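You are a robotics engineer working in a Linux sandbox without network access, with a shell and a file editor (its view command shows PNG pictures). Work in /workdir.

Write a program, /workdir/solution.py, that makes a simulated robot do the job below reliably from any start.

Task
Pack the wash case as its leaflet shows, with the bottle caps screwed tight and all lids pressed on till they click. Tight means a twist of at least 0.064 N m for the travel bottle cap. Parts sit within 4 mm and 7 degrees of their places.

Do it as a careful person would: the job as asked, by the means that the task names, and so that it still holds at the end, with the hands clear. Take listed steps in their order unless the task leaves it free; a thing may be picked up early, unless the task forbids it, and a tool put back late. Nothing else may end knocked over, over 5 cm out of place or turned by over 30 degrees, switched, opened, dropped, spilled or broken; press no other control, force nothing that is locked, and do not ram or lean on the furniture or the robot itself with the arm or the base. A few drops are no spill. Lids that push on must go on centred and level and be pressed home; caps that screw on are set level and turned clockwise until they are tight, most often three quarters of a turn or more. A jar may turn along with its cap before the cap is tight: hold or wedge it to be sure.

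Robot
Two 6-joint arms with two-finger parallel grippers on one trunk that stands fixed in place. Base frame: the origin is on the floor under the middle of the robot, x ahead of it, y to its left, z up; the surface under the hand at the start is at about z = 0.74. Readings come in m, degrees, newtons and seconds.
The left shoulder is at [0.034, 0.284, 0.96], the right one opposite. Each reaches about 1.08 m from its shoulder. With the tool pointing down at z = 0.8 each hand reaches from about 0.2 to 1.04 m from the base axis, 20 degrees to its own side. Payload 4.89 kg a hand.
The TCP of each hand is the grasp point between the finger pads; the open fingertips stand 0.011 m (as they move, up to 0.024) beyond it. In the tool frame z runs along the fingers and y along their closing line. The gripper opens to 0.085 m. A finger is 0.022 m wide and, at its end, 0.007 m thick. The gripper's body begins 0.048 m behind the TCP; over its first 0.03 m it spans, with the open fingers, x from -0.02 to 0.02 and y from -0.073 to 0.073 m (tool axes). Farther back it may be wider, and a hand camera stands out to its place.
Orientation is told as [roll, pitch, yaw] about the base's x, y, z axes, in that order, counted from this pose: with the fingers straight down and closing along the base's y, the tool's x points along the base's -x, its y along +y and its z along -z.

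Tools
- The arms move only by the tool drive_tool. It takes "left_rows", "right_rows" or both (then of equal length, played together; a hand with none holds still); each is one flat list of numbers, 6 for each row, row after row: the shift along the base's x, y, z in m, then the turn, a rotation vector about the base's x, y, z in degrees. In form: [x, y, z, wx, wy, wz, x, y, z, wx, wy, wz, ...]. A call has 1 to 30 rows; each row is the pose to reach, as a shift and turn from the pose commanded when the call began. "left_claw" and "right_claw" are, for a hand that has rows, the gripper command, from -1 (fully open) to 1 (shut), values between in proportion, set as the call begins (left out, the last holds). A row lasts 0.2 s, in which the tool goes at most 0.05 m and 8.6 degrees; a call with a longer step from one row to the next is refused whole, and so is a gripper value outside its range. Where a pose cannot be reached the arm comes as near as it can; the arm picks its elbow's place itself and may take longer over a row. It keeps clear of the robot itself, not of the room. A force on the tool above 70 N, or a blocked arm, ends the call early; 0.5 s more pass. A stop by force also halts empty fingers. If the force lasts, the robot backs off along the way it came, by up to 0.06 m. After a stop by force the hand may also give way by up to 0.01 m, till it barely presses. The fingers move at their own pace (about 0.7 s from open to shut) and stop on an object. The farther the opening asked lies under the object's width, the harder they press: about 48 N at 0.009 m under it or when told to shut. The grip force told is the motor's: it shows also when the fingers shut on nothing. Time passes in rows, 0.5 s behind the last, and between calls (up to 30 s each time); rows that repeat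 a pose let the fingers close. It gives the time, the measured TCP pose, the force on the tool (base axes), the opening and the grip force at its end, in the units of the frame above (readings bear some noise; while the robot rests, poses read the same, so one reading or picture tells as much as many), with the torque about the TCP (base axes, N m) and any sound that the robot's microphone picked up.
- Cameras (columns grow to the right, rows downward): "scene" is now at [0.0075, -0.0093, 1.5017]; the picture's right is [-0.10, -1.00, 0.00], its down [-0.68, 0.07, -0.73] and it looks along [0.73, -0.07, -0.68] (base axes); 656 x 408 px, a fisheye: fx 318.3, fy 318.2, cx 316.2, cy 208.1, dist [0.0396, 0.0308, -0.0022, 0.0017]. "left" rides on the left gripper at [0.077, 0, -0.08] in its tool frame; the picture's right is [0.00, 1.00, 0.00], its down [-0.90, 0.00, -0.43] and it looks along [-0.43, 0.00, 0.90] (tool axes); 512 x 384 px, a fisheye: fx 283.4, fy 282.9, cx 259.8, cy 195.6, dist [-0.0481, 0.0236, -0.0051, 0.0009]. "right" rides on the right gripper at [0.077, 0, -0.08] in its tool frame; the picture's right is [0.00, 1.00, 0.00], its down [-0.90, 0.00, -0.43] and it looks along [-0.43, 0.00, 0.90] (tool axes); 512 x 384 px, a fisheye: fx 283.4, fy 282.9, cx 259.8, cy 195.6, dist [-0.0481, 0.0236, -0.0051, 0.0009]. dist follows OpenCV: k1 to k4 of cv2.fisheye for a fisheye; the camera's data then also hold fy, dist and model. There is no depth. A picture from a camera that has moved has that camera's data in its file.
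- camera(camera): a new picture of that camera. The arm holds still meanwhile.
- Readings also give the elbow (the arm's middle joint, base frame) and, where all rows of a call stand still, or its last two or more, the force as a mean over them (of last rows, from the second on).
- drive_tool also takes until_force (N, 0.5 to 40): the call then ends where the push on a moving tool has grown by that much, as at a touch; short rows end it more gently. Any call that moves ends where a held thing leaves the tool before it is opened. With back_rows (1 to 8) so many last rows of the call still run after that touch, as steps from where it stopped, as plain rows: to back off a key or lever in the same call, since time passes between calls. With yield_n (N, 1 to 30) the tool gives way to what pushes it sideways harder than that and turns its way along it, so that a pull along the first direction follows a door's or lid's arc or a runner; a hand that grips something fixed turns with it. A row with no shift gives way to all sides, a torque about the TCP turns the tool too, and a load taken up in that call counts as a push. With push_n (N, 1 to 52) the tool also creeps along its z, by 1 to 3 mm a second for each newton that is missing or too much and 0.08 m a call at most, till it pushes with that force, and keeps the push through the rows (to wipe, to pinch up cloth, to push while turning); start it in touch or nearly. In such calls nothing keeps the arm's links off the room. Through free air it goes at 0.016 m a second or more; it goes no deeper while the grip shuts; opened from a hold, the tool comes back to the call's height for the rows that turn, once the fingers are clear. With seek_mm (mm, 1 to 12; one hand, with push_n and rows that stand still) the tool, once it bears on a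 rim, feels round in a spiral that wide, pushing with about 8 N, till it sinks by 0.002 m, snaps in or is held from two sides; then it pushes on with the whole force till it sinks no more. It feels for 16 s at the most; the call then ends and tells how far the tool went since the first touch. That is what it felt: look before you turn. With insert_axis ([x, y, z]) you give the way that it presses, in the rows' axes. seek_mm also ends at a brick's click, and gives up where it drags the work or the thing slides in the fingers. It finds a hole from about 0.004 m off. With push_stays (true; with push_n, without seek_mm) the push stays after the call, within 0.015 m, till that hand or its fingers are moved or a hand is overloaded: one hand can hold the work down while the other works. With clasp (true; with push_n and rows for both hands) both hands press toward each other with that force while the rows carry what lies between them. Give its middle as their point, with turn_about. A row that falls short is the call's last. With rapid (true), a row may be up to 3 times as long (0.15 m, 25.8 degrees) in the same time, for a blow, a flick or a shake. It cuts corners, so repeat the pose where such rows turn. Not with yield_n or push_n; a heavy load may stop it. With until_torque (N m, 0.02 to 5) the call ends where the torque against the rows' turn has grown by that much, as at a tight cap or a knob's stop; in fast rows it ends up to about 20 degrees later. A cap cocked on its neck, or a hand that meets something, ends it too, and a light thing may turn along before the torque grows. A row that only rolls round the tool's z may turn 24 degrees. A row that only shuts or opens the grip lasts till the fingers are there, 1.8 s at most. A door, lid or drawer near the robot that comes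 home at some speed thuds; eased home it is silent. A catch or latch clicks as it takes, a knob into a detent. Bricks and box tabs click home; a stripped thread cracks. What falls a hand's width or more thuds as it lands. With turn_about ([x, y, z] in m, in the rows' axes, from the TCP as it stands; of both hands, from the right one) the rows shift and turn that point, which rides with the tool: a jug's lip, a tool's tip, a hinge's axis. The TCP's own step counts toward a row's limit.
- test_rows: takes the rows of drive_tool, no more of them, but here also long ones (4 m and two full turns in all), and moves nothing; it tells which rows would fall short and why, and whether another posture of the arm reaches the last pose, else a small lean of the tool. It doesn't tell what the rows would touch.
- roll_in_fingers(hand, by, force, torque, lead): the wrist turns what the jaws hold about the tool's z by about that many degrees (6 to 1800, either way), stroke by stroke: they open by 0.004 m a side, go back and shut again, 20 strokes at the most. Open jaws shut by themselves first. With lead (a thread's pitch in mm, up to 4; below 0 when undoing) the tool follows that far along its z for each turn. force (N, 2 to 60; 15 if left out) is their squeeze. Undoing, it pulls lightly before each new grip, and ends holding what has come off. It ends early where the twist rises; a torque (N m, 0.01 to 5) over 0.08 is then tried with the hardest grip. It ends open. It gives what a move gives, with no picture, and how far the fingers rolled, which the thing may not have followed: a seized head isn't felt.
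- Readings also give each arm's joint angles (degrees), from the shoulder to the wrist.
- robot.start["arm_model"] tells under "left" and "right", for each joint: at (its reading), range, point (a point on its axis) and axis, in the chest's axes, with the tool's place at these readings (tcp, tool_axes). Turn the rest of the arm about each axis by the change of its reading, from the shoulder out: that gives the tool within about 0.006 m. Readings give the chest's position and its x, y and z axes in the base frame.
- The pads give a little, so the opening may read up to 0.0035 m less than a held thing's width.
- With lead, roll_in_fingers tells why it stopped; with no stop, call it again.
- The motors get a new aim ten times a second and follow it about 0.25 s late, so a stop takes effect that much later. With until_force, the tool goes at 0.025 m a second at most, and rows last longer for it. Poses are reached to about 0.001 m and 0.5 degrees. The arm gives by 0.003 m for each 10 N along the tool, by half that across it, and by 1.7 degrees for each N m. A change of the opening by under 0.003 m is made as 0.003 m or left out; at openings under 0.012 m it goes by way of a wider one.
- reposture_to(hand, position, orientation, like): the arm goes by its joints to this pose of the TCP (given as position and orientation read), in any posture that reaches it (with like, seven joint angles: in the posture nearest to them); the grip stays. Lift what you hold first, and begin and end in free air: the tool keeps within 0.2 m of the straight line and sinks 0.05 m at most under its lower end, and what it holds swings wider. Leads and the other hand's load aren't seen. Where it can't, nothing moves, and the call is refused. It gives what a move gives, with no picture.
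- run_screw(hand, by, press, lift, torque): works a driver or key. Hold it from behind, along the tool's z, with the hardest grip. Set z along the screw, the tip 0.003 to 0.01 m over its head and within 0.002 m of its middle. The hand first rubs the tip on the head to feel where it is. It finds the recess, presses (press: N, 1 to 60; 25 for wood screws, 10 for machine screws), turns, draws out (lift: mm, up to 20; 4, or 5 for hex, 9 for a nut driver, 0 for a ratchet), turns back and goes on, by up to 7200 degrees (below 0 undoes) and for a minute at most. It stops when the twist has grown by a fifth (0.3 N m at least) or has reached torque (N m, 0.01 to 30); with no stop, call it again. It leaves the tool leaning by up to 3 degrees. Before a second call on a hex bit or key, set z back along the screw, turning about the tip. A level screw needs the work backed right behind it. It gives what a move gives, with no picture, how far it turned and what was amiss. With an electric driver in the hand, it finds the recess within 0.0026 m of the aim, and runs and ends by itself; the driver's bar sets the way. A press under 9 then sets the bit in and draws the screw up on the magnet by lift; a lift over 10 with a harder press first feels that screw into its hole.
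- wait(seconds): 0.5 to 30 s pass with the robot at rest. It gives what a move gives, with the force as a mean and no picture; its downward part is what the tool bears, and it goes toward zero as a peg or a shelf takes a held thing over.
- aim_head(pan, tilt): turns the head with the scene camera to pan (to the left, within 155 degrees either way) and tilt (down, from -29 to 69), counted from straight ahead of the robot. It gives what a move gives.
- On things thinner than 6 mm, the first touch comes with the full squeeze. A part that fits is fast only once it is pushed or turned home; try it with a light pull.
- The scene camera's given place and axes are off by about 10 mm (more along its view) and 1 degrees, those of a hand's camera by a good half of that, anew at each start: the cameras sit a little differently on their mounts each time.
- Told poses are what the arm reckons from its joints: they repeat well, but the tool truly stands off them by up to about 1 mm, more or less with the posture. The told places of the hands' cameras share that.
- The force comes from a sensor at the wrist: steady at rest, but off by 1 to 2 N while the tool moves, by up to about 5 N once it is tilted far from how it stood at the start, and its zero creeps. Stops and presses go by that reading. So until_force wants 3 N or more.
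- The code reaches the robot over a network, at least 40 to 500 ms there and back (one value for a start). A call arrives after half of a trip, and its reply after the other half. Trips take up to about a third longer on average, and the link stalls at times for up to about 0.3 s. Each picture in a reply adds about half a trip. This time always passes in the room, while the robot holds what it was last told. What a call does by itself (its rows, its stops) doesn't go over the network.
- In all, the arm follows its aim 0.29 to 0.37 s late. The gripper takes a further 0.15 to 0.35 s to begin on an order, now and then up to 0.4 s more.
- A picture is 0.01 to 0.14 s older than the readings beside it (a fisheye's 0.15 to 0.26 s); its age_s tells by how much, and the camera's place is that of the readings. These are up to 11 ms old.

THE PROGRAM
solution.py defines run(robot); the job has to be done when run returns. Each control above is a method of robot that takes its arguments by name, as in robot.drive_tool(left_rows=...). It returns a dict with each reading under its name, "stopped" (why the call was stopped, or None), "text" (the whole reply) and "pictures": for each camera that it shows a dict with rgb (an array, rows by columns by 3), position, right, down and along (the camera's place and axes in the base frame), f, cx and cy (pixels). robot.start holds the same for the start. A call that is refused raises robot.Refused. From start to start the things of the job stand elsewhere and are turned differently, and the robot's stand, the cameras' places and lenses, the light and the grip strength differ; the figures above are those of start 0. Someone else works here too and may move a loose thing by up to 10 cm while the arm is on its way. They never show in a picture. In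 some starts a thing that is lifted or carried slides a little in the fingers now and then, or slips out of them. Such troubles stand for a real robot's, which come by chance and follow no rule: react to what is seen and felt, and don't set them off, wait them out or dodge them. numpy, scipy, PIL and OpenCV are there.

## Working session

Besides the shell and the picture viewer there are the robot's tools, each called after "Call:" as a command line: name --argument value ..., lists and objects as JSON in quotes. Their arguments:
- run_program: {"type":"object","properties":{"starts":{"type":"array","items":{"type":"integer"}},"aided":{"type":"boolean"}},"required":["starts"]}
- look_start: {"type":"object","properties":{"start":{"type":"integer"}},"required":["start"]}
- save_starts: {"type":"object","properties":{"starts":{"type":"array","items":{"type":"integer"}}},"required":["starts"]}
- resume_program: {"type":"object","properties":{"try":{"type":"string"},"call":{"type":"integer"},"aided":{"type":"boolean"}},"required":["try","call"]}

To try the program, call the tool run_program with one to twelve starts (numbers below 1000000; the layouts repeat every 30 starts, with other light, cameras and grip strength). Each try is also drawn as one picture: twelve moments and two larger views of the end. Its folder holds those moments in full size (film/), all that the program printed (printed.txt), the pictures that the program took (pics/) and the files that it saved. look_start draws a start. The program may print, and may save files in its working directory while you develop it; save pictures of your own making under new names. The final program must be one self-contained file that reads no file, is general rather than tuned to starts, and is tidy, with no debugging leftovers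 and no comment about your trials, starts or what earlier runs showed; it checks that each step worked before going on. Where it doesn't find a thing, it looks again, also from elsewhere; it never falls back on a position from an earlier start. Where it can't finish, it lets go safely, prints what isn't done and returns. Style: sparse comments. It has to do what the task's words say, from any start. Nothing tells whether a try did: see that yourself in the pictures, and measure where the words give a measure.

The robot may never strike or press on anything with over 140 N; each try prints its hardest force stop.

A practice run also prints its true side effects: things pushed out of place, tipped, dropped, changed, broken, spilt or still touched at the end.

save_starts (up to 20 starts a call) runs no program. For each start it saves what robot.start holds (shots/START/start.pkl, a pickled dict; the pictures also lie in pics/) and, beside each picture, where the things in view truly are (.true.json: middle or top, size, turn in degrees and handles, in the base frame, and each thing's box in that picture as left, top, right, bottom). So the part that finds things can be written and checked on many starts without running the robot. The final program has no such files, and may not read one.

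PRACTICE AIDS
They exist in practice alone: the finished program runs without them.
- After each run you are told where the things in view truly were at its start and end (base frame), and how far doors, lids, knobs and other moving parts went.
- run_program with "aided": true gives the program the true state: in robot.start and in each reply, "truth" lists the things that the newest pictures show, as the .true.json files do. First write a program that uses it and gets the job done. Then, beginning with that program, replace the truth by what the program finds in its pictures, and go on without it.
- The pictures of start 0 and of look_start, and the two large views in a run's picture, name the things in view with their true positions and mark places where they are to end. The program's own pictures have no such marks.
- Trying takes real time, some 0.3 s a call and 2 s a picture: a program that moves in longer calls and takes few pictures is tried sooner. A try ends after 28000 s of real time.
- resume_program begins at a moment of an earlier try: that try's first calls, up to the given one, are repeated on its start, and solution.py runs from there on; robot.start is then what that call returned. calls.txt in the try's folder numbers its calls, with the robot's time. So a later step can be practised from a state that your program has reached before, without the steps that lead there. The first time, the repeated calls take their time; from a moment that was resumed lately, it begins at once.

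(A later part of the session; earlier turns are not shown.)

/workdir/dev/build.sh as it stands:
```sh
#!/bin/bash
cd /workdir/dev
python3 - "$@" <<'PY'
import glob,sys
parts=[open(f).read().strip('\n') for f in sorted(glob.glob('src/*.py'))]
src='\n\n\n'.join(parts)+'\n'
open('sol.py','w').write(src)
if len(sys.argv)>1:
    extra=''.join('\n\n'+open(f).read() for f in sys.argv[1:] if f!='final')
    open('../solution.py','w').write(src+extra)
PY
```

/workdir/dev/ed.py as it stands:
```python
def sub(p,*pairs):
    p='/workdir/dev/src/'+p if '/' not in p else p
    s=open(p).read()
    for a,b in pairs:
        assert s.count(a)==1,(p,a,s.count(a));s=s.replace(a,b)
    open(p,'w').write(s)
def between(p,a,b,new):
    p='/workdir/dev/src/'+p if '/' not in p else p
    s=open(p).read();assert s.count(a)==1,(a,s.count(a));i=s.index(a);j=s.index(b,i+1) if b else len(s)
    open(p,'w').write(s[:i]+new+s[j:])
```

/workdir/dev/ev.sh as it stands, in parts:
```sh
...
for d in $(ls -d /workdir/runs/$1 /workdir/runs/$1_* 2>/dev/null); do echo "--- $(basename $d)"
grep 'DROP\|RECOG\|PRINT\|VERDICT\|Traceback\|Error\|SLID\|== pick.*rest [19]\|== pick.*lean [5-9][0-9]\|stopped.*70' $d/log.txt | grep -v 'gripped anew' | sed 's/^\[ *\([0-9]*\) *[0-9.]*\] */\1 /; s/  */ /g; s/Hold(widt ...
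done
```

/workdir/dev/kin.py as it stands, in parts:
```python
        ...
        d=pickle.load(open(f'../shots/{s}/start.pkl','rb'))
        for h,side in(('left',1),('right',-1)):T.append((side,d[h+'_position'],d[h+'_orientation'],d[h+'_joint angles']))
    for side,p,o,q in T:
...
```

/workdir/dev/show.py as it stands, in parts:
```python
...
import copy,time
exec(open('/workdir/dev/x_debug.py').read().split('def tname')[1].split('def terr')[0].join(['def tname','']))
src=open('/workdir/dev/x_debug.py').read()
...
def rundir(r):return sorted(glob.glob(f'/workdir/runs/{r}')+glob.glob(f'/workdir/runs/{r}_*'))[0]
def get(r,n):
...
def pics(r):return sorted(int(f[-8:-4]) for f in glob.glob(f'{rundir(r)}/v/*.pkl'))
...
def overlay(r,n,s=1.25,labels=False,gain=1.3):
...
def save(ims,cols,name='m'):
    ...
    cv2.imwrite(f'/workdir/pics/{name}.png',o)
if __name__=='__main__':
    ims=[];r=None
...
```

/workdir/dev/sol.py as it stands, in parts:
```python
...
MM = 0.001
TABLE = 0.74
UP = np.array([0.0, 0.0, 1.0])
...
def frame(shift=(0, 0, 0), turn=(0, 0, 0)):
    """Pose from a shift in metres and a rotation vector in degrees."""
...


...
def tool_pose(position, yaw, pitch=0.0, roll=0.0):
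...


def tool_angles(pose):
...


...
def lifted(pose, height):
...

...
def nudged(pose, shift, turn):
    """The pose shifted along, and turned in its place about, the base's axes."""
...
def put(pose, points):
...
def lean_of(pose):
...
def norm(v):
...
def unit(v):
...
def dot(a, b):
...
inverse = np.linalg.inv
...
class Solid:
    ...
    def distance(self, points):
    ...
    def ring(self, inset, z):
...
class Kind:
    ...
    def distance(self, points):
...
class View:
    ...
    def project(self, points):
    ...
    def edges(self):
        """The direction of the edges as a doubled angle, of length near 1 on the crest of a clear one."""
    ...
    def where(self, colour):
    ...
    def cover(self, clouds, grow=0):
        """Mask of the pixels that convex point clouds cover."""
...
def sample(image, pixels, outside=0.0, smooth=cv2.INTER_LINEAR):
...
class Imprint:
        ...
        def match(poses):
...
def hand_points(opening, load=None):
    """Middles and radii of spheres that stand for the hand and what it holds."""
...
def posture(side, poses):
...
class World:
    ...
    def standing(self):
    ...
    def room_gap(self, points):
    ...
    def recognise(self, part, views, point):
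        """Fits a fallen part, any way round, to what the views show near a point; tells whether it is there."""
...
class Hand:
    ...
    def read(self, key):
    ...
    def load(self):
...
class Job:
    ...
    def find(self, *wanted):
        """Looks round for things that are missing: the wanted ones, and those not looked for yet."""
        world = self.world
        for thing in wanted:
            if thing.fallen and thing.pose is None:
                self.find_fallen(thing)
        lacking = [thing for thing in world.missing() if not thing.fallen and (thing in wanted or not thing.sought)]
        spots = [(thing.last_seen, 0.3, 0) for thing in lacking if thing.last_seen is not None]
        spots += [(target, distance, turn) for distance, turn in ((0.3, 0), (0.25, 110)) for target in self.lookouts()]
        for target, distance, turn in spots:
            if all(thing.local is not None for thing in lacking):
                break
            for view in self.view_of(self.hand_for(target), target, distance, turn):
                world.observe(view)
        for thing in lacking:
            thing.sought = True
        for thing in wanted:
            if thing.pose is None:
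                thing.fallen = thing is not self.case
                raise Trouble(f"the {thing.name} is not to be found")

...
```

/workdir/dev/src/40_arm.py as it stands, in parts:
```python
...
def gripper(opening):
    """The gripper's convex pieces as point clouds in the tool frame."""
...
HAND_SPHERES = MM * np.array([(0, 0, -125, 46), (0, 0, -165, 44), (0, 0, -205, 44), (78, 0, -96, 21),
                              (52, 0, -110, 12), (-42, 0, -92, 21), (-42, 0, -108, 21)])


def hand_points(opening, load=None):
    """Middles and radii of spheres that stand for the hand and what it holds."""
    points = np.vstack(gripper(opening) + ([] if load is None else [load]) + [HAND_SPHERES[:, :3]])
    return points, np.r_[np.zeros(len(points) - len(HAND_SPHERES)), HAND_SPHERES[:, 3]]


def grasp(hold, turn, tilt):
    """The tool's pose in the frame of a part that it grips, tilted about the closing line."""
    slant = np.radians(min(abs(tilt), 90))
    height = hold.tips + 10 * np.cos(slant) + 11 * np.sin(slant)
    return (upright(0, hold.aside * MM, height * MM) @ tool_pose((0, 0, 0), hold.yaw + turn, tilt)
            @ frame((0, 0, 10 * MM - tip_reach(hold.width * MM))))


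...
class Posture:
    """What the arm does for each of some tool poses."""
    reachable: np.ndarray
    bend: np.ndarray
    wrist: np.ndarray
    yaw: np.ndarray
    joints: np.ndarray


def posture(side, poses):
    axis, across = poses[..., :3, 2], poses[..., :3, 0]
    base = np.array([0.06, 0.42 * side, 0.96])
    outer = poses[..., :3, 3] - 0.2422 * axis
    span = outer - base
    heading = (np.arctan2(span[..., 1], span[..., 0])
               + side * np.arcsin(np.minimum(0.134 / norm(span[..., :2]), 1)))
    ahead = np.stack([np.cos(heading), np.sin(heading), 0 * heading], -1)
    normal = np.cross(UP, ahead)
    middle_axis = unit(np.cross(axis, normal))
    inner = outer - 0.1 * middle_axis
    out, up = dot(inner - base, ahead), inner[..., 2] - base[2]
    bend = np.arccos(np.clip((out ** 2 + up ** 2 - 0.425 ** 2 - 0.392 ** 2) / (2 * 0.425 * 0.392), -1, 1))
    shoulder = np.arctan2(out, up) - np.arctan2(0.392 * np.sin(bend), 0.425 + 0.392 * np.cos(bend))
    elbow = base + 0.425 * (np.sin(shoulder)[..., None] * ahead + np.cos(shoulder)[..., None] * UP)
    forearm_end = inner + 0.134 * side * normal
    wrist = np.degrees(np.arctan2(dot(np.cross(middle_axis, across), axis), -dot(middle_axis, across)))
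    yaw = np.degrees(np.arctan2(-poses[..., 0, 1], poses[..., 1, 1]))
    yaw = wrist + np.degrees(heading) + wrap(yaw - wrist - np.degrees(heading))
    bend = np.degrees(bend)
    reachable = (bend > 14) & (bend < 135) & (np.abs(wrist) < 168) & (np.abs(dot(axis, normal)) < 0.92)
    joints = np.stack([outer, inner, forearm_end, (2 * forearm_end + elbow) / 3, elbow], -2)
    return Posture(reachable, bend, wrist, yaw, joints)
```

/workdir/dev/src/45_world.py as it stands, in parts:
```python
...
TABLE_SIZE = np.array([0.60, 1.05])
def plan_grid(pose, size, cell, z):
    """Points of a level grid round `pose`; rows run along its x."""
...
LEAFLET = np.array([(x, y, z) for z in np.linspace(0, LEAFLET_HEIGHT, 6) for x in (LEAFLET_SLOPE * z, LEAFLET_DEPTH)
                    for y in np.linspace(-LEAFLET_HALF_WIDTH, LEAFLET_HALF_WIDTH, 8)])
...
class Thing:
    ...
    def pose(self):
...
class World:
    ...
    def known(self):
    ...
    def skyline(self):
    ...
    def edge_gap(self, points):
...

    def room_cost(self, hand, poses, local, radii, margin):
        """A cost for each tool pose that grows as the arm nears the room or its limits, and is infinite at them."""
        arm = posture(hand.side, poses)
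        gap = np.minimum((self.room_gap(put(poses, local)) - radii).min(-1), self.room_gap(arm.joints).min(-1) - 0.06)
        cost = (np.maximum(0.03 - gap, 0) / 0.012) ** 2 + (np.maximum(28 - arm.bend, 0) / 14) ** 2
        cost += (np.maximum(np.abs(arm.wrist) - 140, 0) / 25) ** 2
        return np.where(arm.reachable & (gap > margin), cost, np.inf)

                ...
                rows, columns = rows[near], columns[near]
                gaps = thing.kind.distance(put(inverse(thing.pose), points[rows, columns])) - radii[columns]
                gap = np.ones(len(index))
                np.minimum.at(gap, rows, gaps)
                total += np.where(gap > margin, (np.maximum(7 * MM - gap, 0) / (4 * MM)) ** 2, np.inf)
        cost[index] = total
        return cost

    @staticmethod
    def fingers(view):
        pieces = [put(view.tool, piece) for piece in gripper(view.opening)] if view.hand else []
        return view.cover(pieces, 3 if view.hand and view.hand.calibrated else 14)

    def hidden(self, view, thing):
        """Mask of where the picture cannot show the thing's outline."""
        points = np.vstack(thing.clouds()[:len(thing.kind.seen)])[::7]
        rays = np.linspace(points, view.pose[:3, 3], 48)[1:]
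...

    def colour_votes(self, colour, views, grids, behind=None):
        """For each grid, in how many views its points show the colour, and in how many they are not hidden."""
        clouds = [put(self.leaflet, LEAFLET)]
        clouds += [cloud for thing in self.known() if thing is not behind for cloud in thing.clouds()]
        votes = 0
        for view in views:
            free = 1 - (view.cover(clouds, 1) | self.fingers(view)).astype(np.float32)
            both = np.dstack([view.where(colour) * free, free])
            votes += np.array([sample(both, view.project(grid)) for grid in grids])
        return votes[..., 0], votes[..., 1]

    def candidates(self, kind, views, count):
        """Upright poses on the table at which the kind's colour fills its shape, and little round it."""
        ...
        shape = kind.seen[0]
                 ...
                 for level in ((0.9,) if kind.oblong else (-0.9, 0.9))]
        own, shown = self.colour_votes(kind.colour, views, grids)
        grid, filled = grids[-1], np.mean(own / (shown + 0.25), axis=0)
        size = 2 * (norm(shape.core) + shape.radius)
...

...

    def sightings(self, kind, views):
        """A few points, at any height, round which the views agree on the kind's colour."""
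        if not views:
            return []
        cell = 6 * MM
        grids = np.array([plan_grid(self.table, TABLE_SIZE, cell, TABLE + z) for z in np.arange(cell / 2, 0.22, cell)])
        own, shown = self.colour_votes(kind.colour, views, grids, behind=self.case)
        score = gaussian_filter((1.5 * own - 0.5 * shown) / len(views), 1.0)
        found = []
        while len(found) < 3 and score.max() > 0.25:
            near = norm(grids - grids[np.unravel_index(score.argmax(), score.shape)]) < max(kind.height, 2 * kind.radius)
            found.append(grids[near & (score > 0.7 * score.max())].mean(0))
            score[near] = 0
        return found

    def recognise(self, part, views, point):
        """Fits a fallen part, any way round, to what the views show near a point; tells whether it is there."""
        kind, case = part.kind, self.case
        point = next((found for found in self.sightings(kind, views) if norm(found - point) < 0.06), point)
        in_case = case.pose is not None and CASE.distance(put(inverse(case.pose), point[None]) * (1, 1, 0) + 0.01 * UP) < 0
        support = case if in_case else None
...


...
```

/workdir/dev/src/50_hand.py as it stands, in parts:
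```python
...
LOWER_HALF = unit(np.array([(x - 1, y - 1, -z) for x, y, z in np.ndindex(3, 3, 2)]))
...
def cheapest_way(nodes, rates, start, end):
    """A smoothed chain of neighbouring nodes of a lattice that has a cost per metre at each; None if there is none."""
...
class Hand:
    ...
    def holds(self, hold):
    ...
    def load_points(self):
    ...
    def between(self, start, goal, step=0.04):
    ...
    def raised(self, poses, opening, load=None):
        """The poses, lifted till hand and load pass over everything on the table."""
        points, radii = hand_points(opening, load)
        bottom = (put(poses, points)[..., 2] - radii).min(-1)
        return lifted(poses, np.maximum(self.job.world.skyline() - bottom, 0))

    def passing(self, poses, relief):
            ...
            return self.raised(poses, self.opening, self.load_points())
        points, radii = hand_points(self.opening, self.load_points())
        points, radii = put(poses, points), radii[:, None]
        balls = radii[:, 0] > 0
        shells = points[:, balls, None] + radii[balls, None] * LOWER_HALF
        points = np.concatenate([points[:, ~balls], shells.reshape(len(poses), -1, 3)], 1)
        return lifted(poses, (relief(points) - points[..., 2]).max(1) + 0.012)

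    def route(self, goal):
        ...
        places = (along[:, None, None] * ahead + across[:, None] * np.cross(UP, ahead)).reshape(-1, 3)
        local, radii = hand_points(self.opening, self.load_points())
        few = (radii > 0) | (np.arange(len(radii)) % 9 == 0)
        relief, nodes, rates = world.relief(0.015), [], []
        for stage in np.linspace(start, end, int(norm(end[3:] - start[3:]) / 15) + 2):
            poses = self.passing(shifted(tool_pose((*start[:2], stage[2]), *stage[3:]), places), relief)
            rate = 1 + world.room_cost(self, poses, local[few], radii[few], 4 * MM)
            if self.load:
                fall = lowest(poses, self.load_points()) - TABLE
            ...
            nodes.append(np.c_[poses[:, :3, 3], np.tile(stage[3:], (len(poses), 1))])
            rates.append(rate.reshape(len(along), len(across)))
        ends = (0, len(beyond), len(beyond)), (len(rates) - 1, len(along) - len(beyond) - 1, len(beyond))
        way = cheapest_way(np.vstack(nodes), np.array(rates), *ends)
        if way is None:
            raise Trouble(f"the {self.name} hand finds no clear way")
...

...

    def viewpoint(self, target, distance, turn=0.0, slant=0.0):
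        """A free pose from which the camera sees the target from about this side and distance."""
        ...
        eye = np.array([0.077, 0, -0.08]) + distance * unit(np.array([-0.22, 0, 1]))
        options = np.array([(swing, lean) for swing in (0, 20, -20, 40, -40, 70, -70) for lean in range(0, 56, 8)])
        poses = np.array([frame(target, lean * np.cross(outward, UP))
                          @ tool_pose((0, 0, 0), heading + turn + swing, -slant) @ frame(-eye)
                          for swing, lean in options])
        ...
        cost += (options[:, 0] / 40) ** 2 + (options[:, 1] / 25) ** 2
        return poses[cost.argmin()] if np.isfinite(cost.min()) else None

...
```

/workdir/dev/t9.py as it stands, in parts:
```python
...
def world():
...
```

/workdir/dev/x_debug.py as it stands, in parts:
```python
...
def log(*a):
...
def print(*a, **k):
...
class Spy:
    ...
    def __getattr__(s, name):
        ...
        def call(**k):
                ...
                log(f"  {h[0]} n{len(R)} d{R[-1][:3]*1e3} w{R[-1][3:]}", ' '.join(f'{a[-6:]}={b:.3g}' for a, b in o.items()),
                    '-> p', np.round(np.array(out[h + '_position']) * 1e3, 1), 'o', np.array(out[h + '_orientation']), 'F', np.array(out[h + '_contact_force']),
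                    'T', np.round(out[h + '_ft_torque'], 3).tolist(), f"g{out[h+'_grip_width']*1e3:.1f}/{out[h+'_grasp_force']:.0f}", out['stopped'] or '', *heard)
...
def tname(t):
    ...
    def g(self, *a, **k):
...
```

View /workdir/runs/031_start27/film.png

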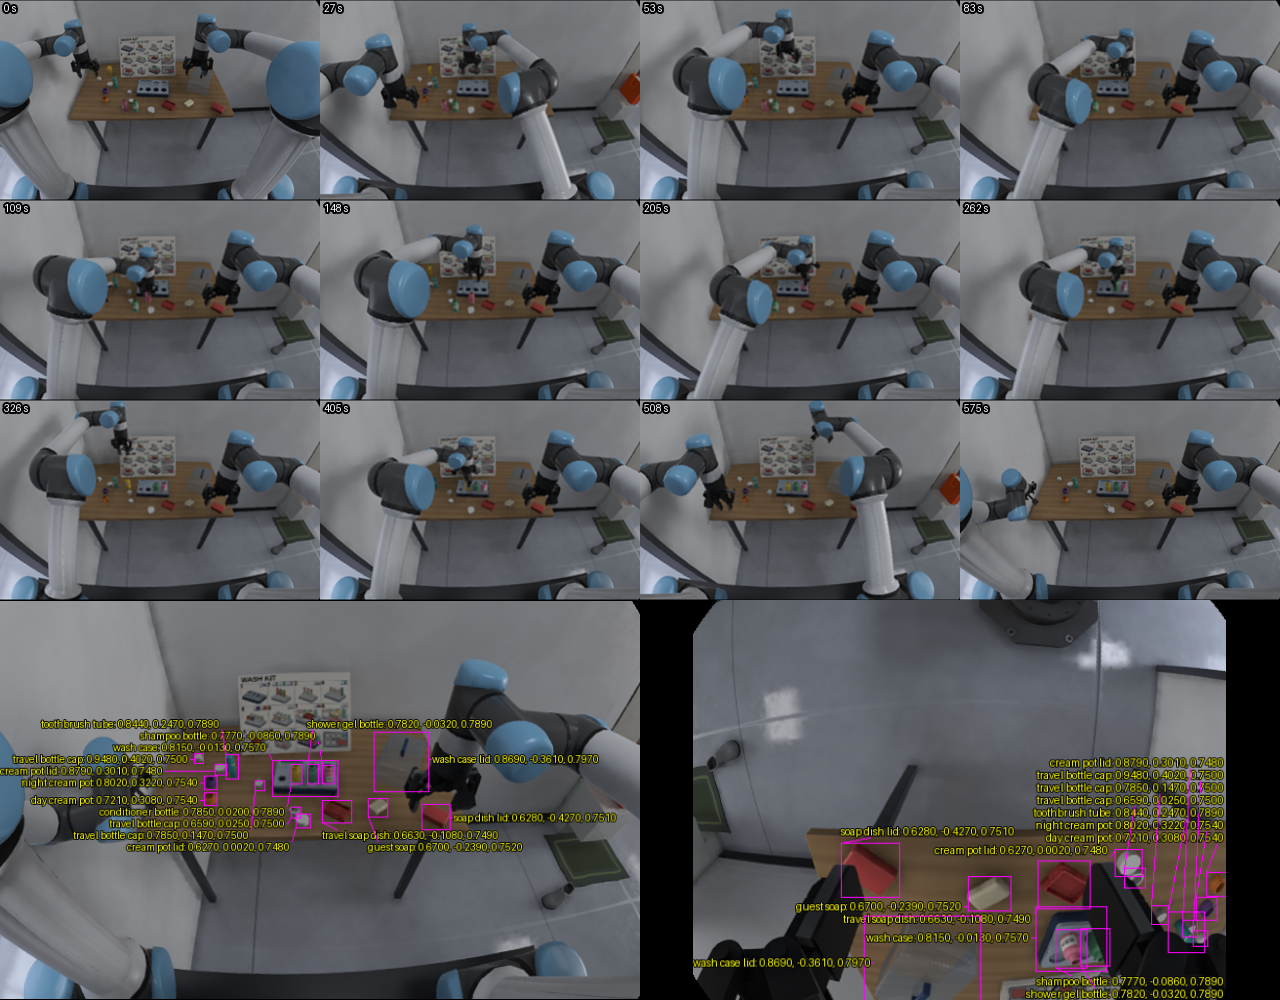

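```bash
cd /workdir/dev; cat > /tmp/p.py <<'EOF'
import sys;sys.path.insert(0,'/workdir/dev')
from show import *
def info(tag,job,side,T):
    w=job.world;a=posture(side,T[None]);J=a.joints[0]
    print(tag,'ang',tool_angles(T).round(0),'p',T[:3,3].round(3),'bend',a.bend.round(0),'wrist',a.wrist.round(0),'ok',a.reachable,'room',w.room_gap(J).round(3),'z',(J[:,2]-TABLE).round(3))
    return J
job,h,v=get('031_start27',223);g=nudged(h.pose,np.array([-121.19,238.69,-19.03])/1e3,[1.1,-16.01,12.14]);info('27 goal',job,1,g)
job,h,v=get('031_start29',460);g=nudged(h.pose,np.array([-17.78,-18.32,-15.58])/1e3,[-12.65,-16.83,32.1]);info('29 from',job,1,h.pose);info('29 goal',job,1,g)
job,h,v=get('031_start24',84);J=info('24 stop',job,-1,tool_pose(np.array([692.2,-593.1,865.3])/1e3,-159.3,65.5,1.4));print(J.round(3),h.read('elbow'),h.read('joint angles'))
for t in job.world.standing():
    d=t.kind.distance(put(inverse(t.pose),J)).min()
    if d<.12:print(t.name,d)
job,h,v=get('031_start24',439);g=nudged(h.pose,np.array([174.75,74.11,-19.46])/1e3,[27.06,-42.3,-57.52]);info('24 goal',job,-1,g);T=tool_pose(np.array([1125.6,-377.5,945.9])/1e3,14.5,-72.6,12.7);info('24 end',job,-1,T)
p,r=hand_points(.035);print('hand gap',(job.world.room_gap(put(g,p))-r).min(),(job.world.room_gap(put(T,p))-r).min())
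import glob
E=[]
for f in glob.glob('/workdir/runs/031_*/v/*.pkl'):
    d=pickle.load(open(f,'rb'));R=d['state']['reading'];n=d['hand'];T=tool_pose(R[n+'_position'],*R[n+'_orientation'][::-1]);a=posture(1 if n=='left' else -1,T)
    E.append((norm(a.joints[-1]-R[n+'_elbow']),f[-24:],180-lean_of(T),a.bend,R[n+'_joint angles']))
E.sort(key=lambda e:-e[0]);print(len(E));[print(e) for e in E[:8]]
EOF
python3 /tmp/p.py
```

```text
27 goal ang [ 89. -31. -18.] p [0.575 0.479 0.94 ] bend [128.] wrist [68.] ok [ True] room [0.195 0.21  0.078 0.093 0.123] z [0.397 0.353 0.353 0.449 0.64 ]
29 from ang [ 30. -42.  -7.] p [1.095 0.509 0.917] bend [23.] wrist [14.] ok [ True] room [0.189 0.213 0.082 0.107 0.157] z [0.357 0.29  0.29  0.306 0.338]
29 goal ang [ 81. -41. -35.] p [1.077 0.491 0.902] bend [33.] wrist [51.] ok [ True] room [0.188 0.212 0.145 0.16  0.189] z [0.311 0.236 0.236 0.273 0.345]
24 stop ang [-159.   66.    1.] p [ 0.692 -0.593  0.865] bend [121.] wrist [-138.] ok [ True] room [0.244 0.278 0.279 0.37  0.551] z [0.226 0.158 0.158 0.283 0.534]
[[ 0.484 -0.665  0.966]
 [ 0.433 -0.613  0.898]
 [ 0.337 -0.706  0.898]
 [ 0.311 -0.679  1.023]
 [ 0.259 -0.626  1.274]] [ 0.25  -0.606  1.291] [-46.   38.8   0.  121.7 202.9  34.3 137.7]
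wash case lid 0.06484060727159713
24 goal ang [-15. -74.  15.] p [ 1.134 -0.379  0.939] bend [19.] wrist [-2.] ok [ True] room [0.181 0.155 0.08  0.182 0.386] z [0.262 0.165 0.165 0.196 0.259]
24 end ang [ 14. -73.  13.] p [ 1.126 -0.378  0.946] bend [6.] wrist [10.] ok [False] room [0.107 0.093 0.03  0.134 0.341] z [0.277 0.184 0.184 0.196 0.222]
hand gap 0.0702361992716898 0.033684970388110164
1243
(np.float64(0.018465445138798536), 's/031_start24/v/0340.pkl', np.float64(73.25967158750869), np.float64(5.844541141530013), [-13.4, 92.1, 0.0, 1.0, 161.1, 50.3, -10.9])
(np.float64(0.016336079367466703), 's/031_start24/v/0347.pkl', np.float64(72.84372761607344), np.float64(5.031451773520382), [-13.9, 92.0, 0.0, 1.1, 159.5, 47.5, -12.9])
(np.float64(0.016113025957284012), 's/031_start24/v/0354.pkl', np.float64(72.78368671630925), np.float64(5.134720649450498), [-14.3, 91.9, 0.0, 1.1, 158.3, 45.1, -14.2])
(np.float64(0.015154523987316022), 's/031_start24/v/0342.pkl', np.float64(73.08312497718289), np.float64(4.907716763148283), [-13.5, 91.8, 0.0, 1.5, 160.7, 49.4, -11.4])
(np.float64(0.015056966690264845), 's/031_start24/v/0351.pkl', np.float64(72.63552339433681), np.float64(4.664804728351607), [-14.2, 91.9, 0.0, 1.1, 158.4, 45.7, -13.7])
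(np.float64(0.01480665912176464), 's/031_start24/v/0349.pkl', np.float64(72.67952117680278), np.float64(5.455941408165703), [-14.0, 91.5, 0.0, 2.0, 159.3, 46.5, -13.4])
(np.float64(0.013714554388678154), 's/031_start24/v/0338.pkl', np.float64(72.83719500314123), np.float64(7.734274892765005), [-13.4, 90.3, 0.0, 4.6, 162.7, 51.2, -10.3])
(np.float64(0.013544616283059419), 's/031_start24/v/0356.pkl', np.float64(72.45209729945549), np.float64(4.315634030487654), [-14.5, 91.8, 0.0, 1.2, 157.5, 44.5, -15.1])
```

```bash
cd /workdir/dev; cat > /tmp/e4.py <<'EOF'
import sys; sys.path.insert(0,'/workdir/dev')
from ed import *
between('40_arm.py','def hand_points','def grasp(','')
sub('40_arm.py',
('''    """What the arm does for each of some tool poses."""
    reachable: np.ndarray
''','''    """What the arm does for each of some tool poses; the excess tells how far that is beyond its limits."""
    excess: np.ndarray
'''),
("yaw = np.degrees(np.arctan2(-poses[..., 0, 1], poses[..., 1, 1]))","yaw = np.degrees(np.arctan2(-across[..., 1], -across[..., 0]))"),
("    reachable = (bend > 14) & (bend < 135) & (np.abs(wrist) < 168) & (np.abs(dot(axis, normal)) < 0.92)\n",
 "    excess = np.max([14 - bend, bend - 135, np.abs(wrist) - 168, 150 * (np.abs(dot(axis, normal)) - 0.92)], axis=0)\n"),
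("    return Posture(reachable, bend, wrist, yaw, joints)\n",'''    return Posture(excess, bend, wrist, yaw, joints)


def spheres(side, poses, opening, load=None, every=1):
    """Middles, for each tool pose, and radii of spheres that stand for the arm, the hand and what it holds."""
    points = np.vstack(gripper(opening) + ([] if load is None else [load]))[::every]
    joints = posture(side, poses).joints
    radii = np.r_[np.zeros(len(points)), HAND_SPHERES[:, 3], np.full(joints.shape[-2], 0.062)]
    return np.concatenate([put(poses, np.vstack([points, HAND_SPHERES[:, :3]])), joints], -2), radii
'''))
between('45_world.py','    def room_cost','    @staticmethod','''    def room_cost(self, hand, poses, points, radii, margin):
        """For each tool pose, a cost that grows as the arm nears the room or its limits, and how far it is past them."""
        arm = posture(hand.side, poses)
        gap = (self.room_gap(points) - radii).min(-1)
        cost = (np.maximum(0.03 - gap, 0) / 0.012) ** 2 + (np.maximum(28 - arm.bend, 0) / 14) ** 2
        cost += (np.maximum(np.abs(arm.wrist) - 140, 0) / 25) ** 2
        return cost, np.maximum(arm.excess, (margin - gap) / MM)

    def crowding(self, hand, poses, opening, load=None, ignore=None, margin=MM):
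        """The room's cost with one for nearing the things; infinite where the arm would touch them or the table."""
        index = np.flatnonzero(posture(hand.side, poses).excess < 0)
        points, radii = spheres(hand.side, poses[index], opening, load)
        total, excess = self.room_cost(hand, poses[index], points, radii, margin + 7 * MM)
        radii = radii * 1.2 ** (radii > 0.05)
        bottoms = points[..., 2] - radii
        total[(excess > 0) | (bottoms.min(1) < TABLE + 1.5 * MM)] = np.inf
        for thing in self.standing():
            if thing is not ignore:
                middle = put(thing.pose, UP[None] * thing.kind.height / 2)[0]
                reach = np.hypot(thing.kind.radius, thing.kind.height / 2) + 0.01
                rows, columns = np.nonzero((bottoms < middle[2] + reach) & np.isfinite(total)[:, None])
                near = norm(points[rows, columns] - middle) < reach + radii[columns]
                rows, columns = rows[near], columns[near]
                gaps = thing.kind.distance(put(inverse(thing.pose), points[rows, columns])) - radii[columns]
                gap = np.ones(len(index))
                np.minimum.at(gap, rows, gaps)
                total += np.where(gap > margin, (np.maximum(7 * MM - gap, 0) / (4 * MM)) ** 2, np.inf)
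        cost = np.full(len(poses), np.inf)
        cost[index] = total
        return cost

''')
sub('45_world.py',("        radii = radii * 1.2 ** (radii > 0.05)\n","        radii[radii == ARM_RADIUS] += 0.012\n"))
sub('40_arm.py',("np.full(joints.shape[-2], 0.062)","np.full(joints.shape[-2], ARM_RADIUS)"),
("(-42, 0, -108, 21)])\n","(-42, 0, -108, 21)])\nARM_RADIUS = 0.062\n"))
sub('50_hand.py',
('''        points, radii = hand_points(opening, load)
        bottom = (put(poses, points)[..., 2] - radii).min(-1)
        return lifted(poses, np.maximum(self.job.world.skyline() - bottom, 0))''',
'''        points, radii = spheres(self.side, poses, opening, load)
        return lifted(poses, np.maximum(self.job.world.skyline() - (points[..., 2] - radii).min(-1), 0))'''),
('''        points, radii = hand_points(self.opening, self.load_points())
        points, radii = put(poses, points), radii[:, None]
        balls = radii[:, 0] > 0
        shells = points[:, balls, None] + radii[balls, None] * LOWER_HALF
''','''        points, radii = spheres(self.side, poses, self.opening, self.load_points())
        balls = radii > 0
        shells = points[:, balls, None] + radii[balls, None, None] * LOWER_HALF
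'''),
('''        local, radii = hand_points(self.opening, self.load_points())
        few = (radii > 0) | (np.arange(len(radii)) % 9 == 0)
        relief, nodes, rates = world.relief(0.015), [], []
''','''        relief, nodes, rates, excesses = world.relief(0.015), [], [], []
'''),
('''            rate = 1 + world.room_cost(self, poses, local[few], radii[few], 4 * MM)
''','''            points, radii = spheres(self.side, poses, self.opening, self.load_points(), every=9)
            rate, excess = world.room_cost(self, poses, points, radii, 4 * MM)
'''),
('''            rates.append(rate.reshape(len(along), len(across)))
''','''            rates.append(1 + rate + 20 * np.maximum(excess, 0))
            excesses.append(excess)
        rates, excesses = np.reshape([rates, excesses], (2, -1, len(along), len(across)))
'''),
('''        way = cheapest_way(np.vstack(nodes), np.array(rates), *ends)
''','''        rates[excesses > max(excesses[ends[0]], 0)] = np.inf
        way = cheapest_way(np.vstack(nodes), rates, *ends)
'''),
('''        options = np.array([(swing, lean) for swing in (0, 20, -20, 40, -40, 70, -70) for lean in range(0, 56, 8)])
''','''        options = np.array([(swing, lean) for swing in (0, 20, -20, 40, -40, 70, -70)
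                            for lean in range(0, 56 - slant, 8)])
'''),
("turn=0.0, slant=0.0","turn=0, slant=0"),
("if np.isfinite(cost.min()) else None","if cost.min() < 12 else None"))
sub('60_job.py',("turn=0.0, slant=0.0","turn=0, slant=0"))
EOF
python3 /tmp/e4.py; ./build.sh; grep -n 'hand_points\|reachable' src/*; python3 - <<'EOF'
import sys;sys.path.insert(0,'/workdir/dev')
from show import *
ims=[]
for r,ns in(('031_start27',(184,188)),('031_start24',(266,270))):
    for n in ns:
        n=min(pics(r),key=lambda k:abs(k-n));job,h,v=get(r,n)
        ims+= [overlay(r,n,.85),cv2.resize(np.uint8(v.where('white')*255)[...,None].repeat(3,2),None,fx=.85,fy=.85)]
save(ims,4)
EOF
```

```text
(no output)
```

View /workdir/pics/m.png

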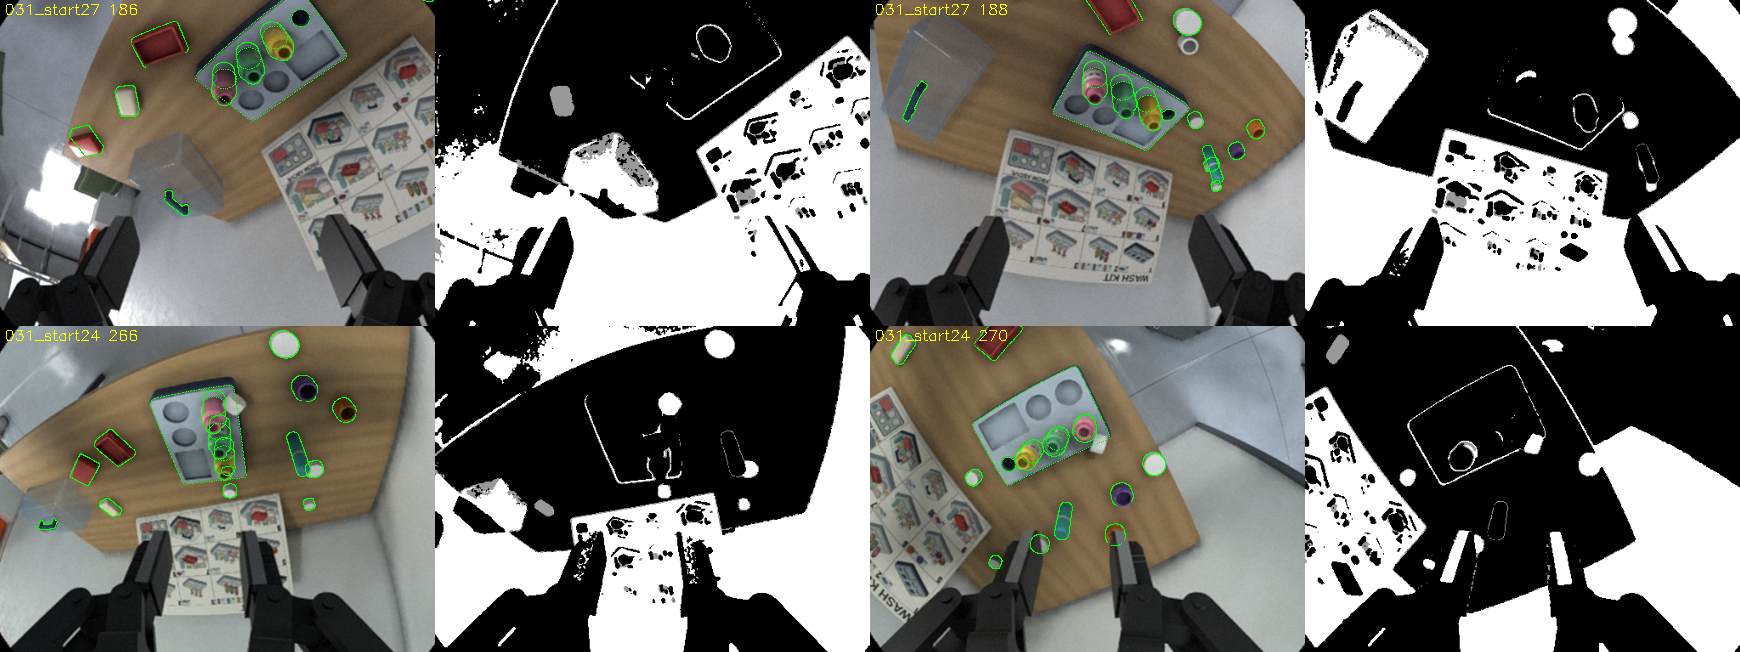

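```bash
cd /workdir/dev; cat > /tmp/e5.py <<'EOF'
import sys; sys.path.insert(0,'/workdir/dev')
from ed import *
between('45_world.py','    def colour_votes','    def candidates','''    def colour_votes(self, colour, view, grids, behind=None):
        """For the points of some grids: whether the view shows the colour there, and whether it shows them at all."""
        clouds = [put(self.leaflet, LEAFLET)]
        clouds += [cloud for thing in self.known() if thing is not behind for cloud in thing.clouds()]
        free = 1 - (view.cover(clouds, 1) | self.fingers(view)).astype(np.float32)
        both = np.dstack([view.where(colour) * free, free])
        return np.moveaxis([sample(both, view.project(grid)) for grid in grids], -1, 0)

''')
sub('45_world.py',("own, shown = self.colour_votes(kind.colour, views, grids)\n","own, shown = sum(self.colour_votes(kind.colour, view, grids) for view in views)\n"))
between('45_world.py','    def sightings','    def recognise','''    def sightings(self, kind, views):
        """A few points, over the table or over things, round which the views agree on the kind's colour."""
        cell, size = 6 * MM, max(kind.height, 2 * kind.radius)
        grids = np.array([plan_grid(self.table, TABLE_SIZE, cell, TABLE + z) for z in np.arange(cell / 2, 0.22, cell)])
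        score = np.zeros(grids.shape[:3])
        for view in views:
            own, shown = self.colour_votes(kind.colour, view, grids, behind=self.case)
            eye = view.pose[:3, 3]
            backdrop = eye + (grids - eye) * (eye[2] - TABLE) / np.maximum(eye[2] - grids[..., 2:], MM)
            score += (1.5 * own - 0.5 * shown) * (self.edge_gap(backdrop) > 0 if kind.colour == "white" else 1)
        score = gaussian_filter(score / max(len(views), 2), 0.8)
        score[grids[..., 2] > self.relief(0.012)(grids[0]) + size] = 0
        found = []
        while len(found) < 3 and score.max() > 0.25:
            near = norm(grids - grids[np.unravel_index(score.argmax(), score.shape)]) < size
            found.append(grids[near & (score > 0.7 * score.max())].mean(0))
            score[near] = 0
        return found

''')
EOF
python3 /tmp/e5.py; ./build.sh; cat > fallen.py <<'EOF'
from show import *
import re
def episodes(r):
    """(part name, far picture numbers, near picture numbers) for the first sighting of each search"""
    out=[];cur=None
    for l in open(rundir(r)+'/log.txt'):
        if not re.match(r'\[ *\d',l):continue
        n=int(l[1:5])
        if '== find_fallen' in l:cur=[l.split('find_fallen ')[1].strip(),[]]
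        elif cur and 'picture' in l:cur[1].append(n)
        elif cur and('RECOG' in l or 'PRINT' in l):out.append((cur[0],cur[1][:4],cur[1][4:8]));cur=None
    return out
def truth_of(job,part,views):
    T={tuple(u['centre']):u for v in views for u in v.truth if u['name']==tname(part)}.values()
    K=[t for t in job.world.known() if t.kind is part.kind and t is not part]
    T=[u for u in T if all(norm(put(t.pose,UP[None]*t.kind.height/2)[0]-u['centre'])>.012 for t in K)]
    return T[0] if T else None
def views_of(r,ns):
    G=[get(r,n) for n in ns];return G[-1][0],[g[2] for g in G]
if __name__=='__main__':
  for r in sys.argv[1:]:
    last=None
    for name,far,near in episodes(r):
        if not far:continue
        job,V=views_of(r,far);part=thing(job,name);u=truth_of(job,part,V)
        if u is None:print(r,name,far[0],'no truth');continue
        if last==u['centre']:continue
        last=u['centre'];t0=time.time();S=job.world.sightings(part.kind,V)
        print(r[4:],name,far[0],'z',u['centre'][2],'tilt',u.get('tilt'),'sightings off',[round(norm(s-u['centre'])*1e3) for s in S],round(time.time()-t0,1))
EOF
python3 fallen.py 031_start{24,25,26,27,28,29,5}
```

```text
start24 shower gel bottle 67 z 0.758 tilt 90 sightings off [13] 0.3
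start24 shower gel bottle 188 z 0.781 tilt 0 sightings off [5] 0.2
start24 shampoo bottle's cap 266 z 0.789 tilt 90 sightings off [4, 32, 33] 0.4
start25 shampoo bottle 48 z 0.792 tilt 90 sightings off [5] 0.3
start25 shampoo bottle 81 z 0.781 tilt 0 sightings off [2] 0.2
start25 conditioner bottle 159 z 0.787 tilt 99 sightings off [6] 0.2
start25 conditioner bottle 191 z 0.781 tilt 0 sightings off [3] 0.2
start25 day cream pot 417 z 0.754 tilt 0 sightings off [4, 28] 0.2
start25 night cream pot 475 z 0.788 tilt 0 sightings off [9, 24] 0.2
start25 night cream pot 507 z 0.754 tilt 0 sightings off [3, 29] 0.3
start25 day cream pot's lid 562 z 0.748 tilt 180 sightings off [9, 38] 0.4
start25 day cream pot's lid 594 z 0.761 tilt 90 sightings off [3] 0.4
start25 day cream pot's lid 626 z 0.748 tilt 0 sightings off [6] 0.4
start25 soap dish 721 z 0.783 tilt 0 sightings off [5, 87] 0.2
start25 soap dish 752 z 0.749 tilt 0 sightings off [14, 96] 0.3
start25 soap 816 z 0.752 tilt 0 sightings off [6] 0.2
start25 soap dish lid 870 z 0.769 tilt 29 sightings off [2, 84] 0.2
start25 soap dish lid 894 z 0.769 tilt 29 sightings off [2] 0.2
start26 shampoo bottle 44 z 0.758 tilt 90 sightings off [8, 80] 0.2
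start26 shampoo bottle 75 z 0.758 tilt 90 sightings off [6] 0.2
start26 shampoo bottle 106 z 0.758 tilt 90 sightings off [5] 0.2
start26 shampoo bottle 139 z 0.758 tilt 90 sightings off [6] 0.2
start26 shampoo bottle 223 z 0.758 tilt 90 sightings off [10, 65] 0.2
start26 shampoo bottle 288 z 0.781 tilt 0 sightings off [8] 0.2
start26 shower gel bottle 344 z 0.792 tilt 89 sightings off [12, 62, 431] 0.2
start26 shower gel bottle 378 z 0.781 tilt 0 sightings off [9, 306] 0.3
start26 conditioner bottle 440 z 0.758 tilt 90 sightings off [19] 0.2
start26 conditioner bottle 472 z 0.758 tilt 90 sightings off [17] 0.2
start26 conditioner bottle 504 z 0.781 tilt 0 sightings off [7] 0.2
start26 conditioner bottle 538 z 0.789 tilt 0 sightings off [7] 0.2
start26 conditioner bottle 570 z 0.781 tilt 0 sightings off [2] 0.2
031_start26 shampoo bottle's cap 648 no truth
031_start26 shampoo bottle's cap 694 no truth
start27 shampoo bottle 44 z 0.781 tilt 0 sightings off [9, 466] 0.3
start27 conditioner bottle 129 z 0.781 tilt 0 sightings off [9] 0.2
start27 shampoo bottle's cap 186 z 0.75 tilt 180 sightings off [2, 26] 0.4
start28 shampoo bottle's cap 123 z 0.75 tilt 0 sightings off [5] 0.3
start28 shampoo bottle's cap 154 z 0.755 tilt 90 sightings off [2] 0.4
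start29 shower gel bottle 69 z 0.781 tilt 0 sightings off [1] 0.2
start29 day cream pot 306 z 0.754 tilt 0 sightings off [4, 31] 0.2
start29 night cream pot 360 z 0.754 tilt 0 sightings off [4] 0.2
start29 night cream pot's lid 452 z 0.794 tilt 41 sightings off [14, 562, 28] 0.4
start5 shampoo bottle's cap 120 z 0.75 tilt 0 sightings off [4] 0.4
```

```bash
cd /workdir/dev; cat > flip.py <<'EOF'
from fallen import *
import sol
def swings(kind,pose,views,masks):
    first, second = (put(pose, kind.seen[-1].ring(*ring)) for ring in kind.mark)
    normals = unit(np.cross(np.roll(first, -1, 0) - np.roll(first, 1, 0), second - first))
    out=[]
    for view, hidden in zip(views, masks):
        pixels = view.project(np.linspace(first, second, 12))
        shown = (dot(normals, unit(view.pose[:3, 3] - first)) > 0.3) & ~sample(hidden, pixels, 1).any(0)
        s=np.ptp(sample(view.light, pixels), axis=0)[shown]
        out.append(f'{np.median(s):.2f}/{len(s)}' if len(s) else '-')
    return ' '.join(out)
ims=[]
for r in sys.argv[1:]:
    last=None
    for name,far,near in episodes(r):
        if len(near)<3:continue
        job,V=views_of(r,near);part=thing(job,name);u=truth_of(job,part,V)
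        if u is None or not part.kind.mark or last==u['centre']:continue
        last=u['centre'];t0=time.time()
        if not job.world.recognise(part,V,np.array(u['centre'])):print(r,name,'fail');continue
        masks=[job.world.hidden(v,part) for v in V];p=part.pose
        print(r[4:],name,near[0],'true',u.get('tilt'),'got',round(lean_of(p)),'|',swings(part.kind,p,V,masks),'| other',swings(part.kind,p@frame(part.kind.height*UP,(180,0,0)),V,masks),round(time.time()-t0))
        if abs(lean_of(p)-u.get('tilt',0))>20:ims+=[edges(v,part.kind,p,m,s=3.5,size=300) for v,m in zip(V,masks)]
if ims:save(ims,4)
EOF
python3 flip.py 031_start{25,28}
```

```text
start25 day cream pot 425 true 0 got 0 | 1.04/40 0.62/40 0.74/40 1.00/40 | other - - - - 3
start25 night cream pot 483 true 0 got 0 | 1.24/40 0.80/40 0.77/40 0.92/40 | other - - - - 2
start25 night cream pot 515 true 0 got 0 | 1.13/40 0.66/40 0.78/40 0.97/40 | other - - - - 3
start25 day cream pot's lid 570 true 180 got 180 | 0.58/40 0.40/40 0.47/40 0.68/40 | other - - - - 2
start25 day cream pot's lid 602 true 90 got 90 | - - - 0.32/40 | other 0.16/40 - - - 2
start25 day cream pot's lid 634 true 0 got 180 | 0.11/40 0.14/40 0.10/40 0.12/40 | other - - - - 2
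start25 soap dish 729 true 0 got 1 | 0.75/40 0.54/40 0.66/40 0.57/40 | other - - - - 8
start25 soap dish 761 true 0 got 0 | 0.71/40 0.47/40 0.61/40 0.62/40 | other - - - - 10
start25 soap dish lid 878 true 29 got 152 | 0.23/40 0.21/25 0.24/40 0.22/21 | other - - - - 7
start25 soap dish lid 902 true 29 got 152 | 0.19/40 0.15/40 0.22/40 0.24/36 | other - - - - 7
start28 shampoo bottle's cap 131 true 0 got 0 | - - - - | other 0.17/40 0.14/40 0.12/40 0.12/40 2
```

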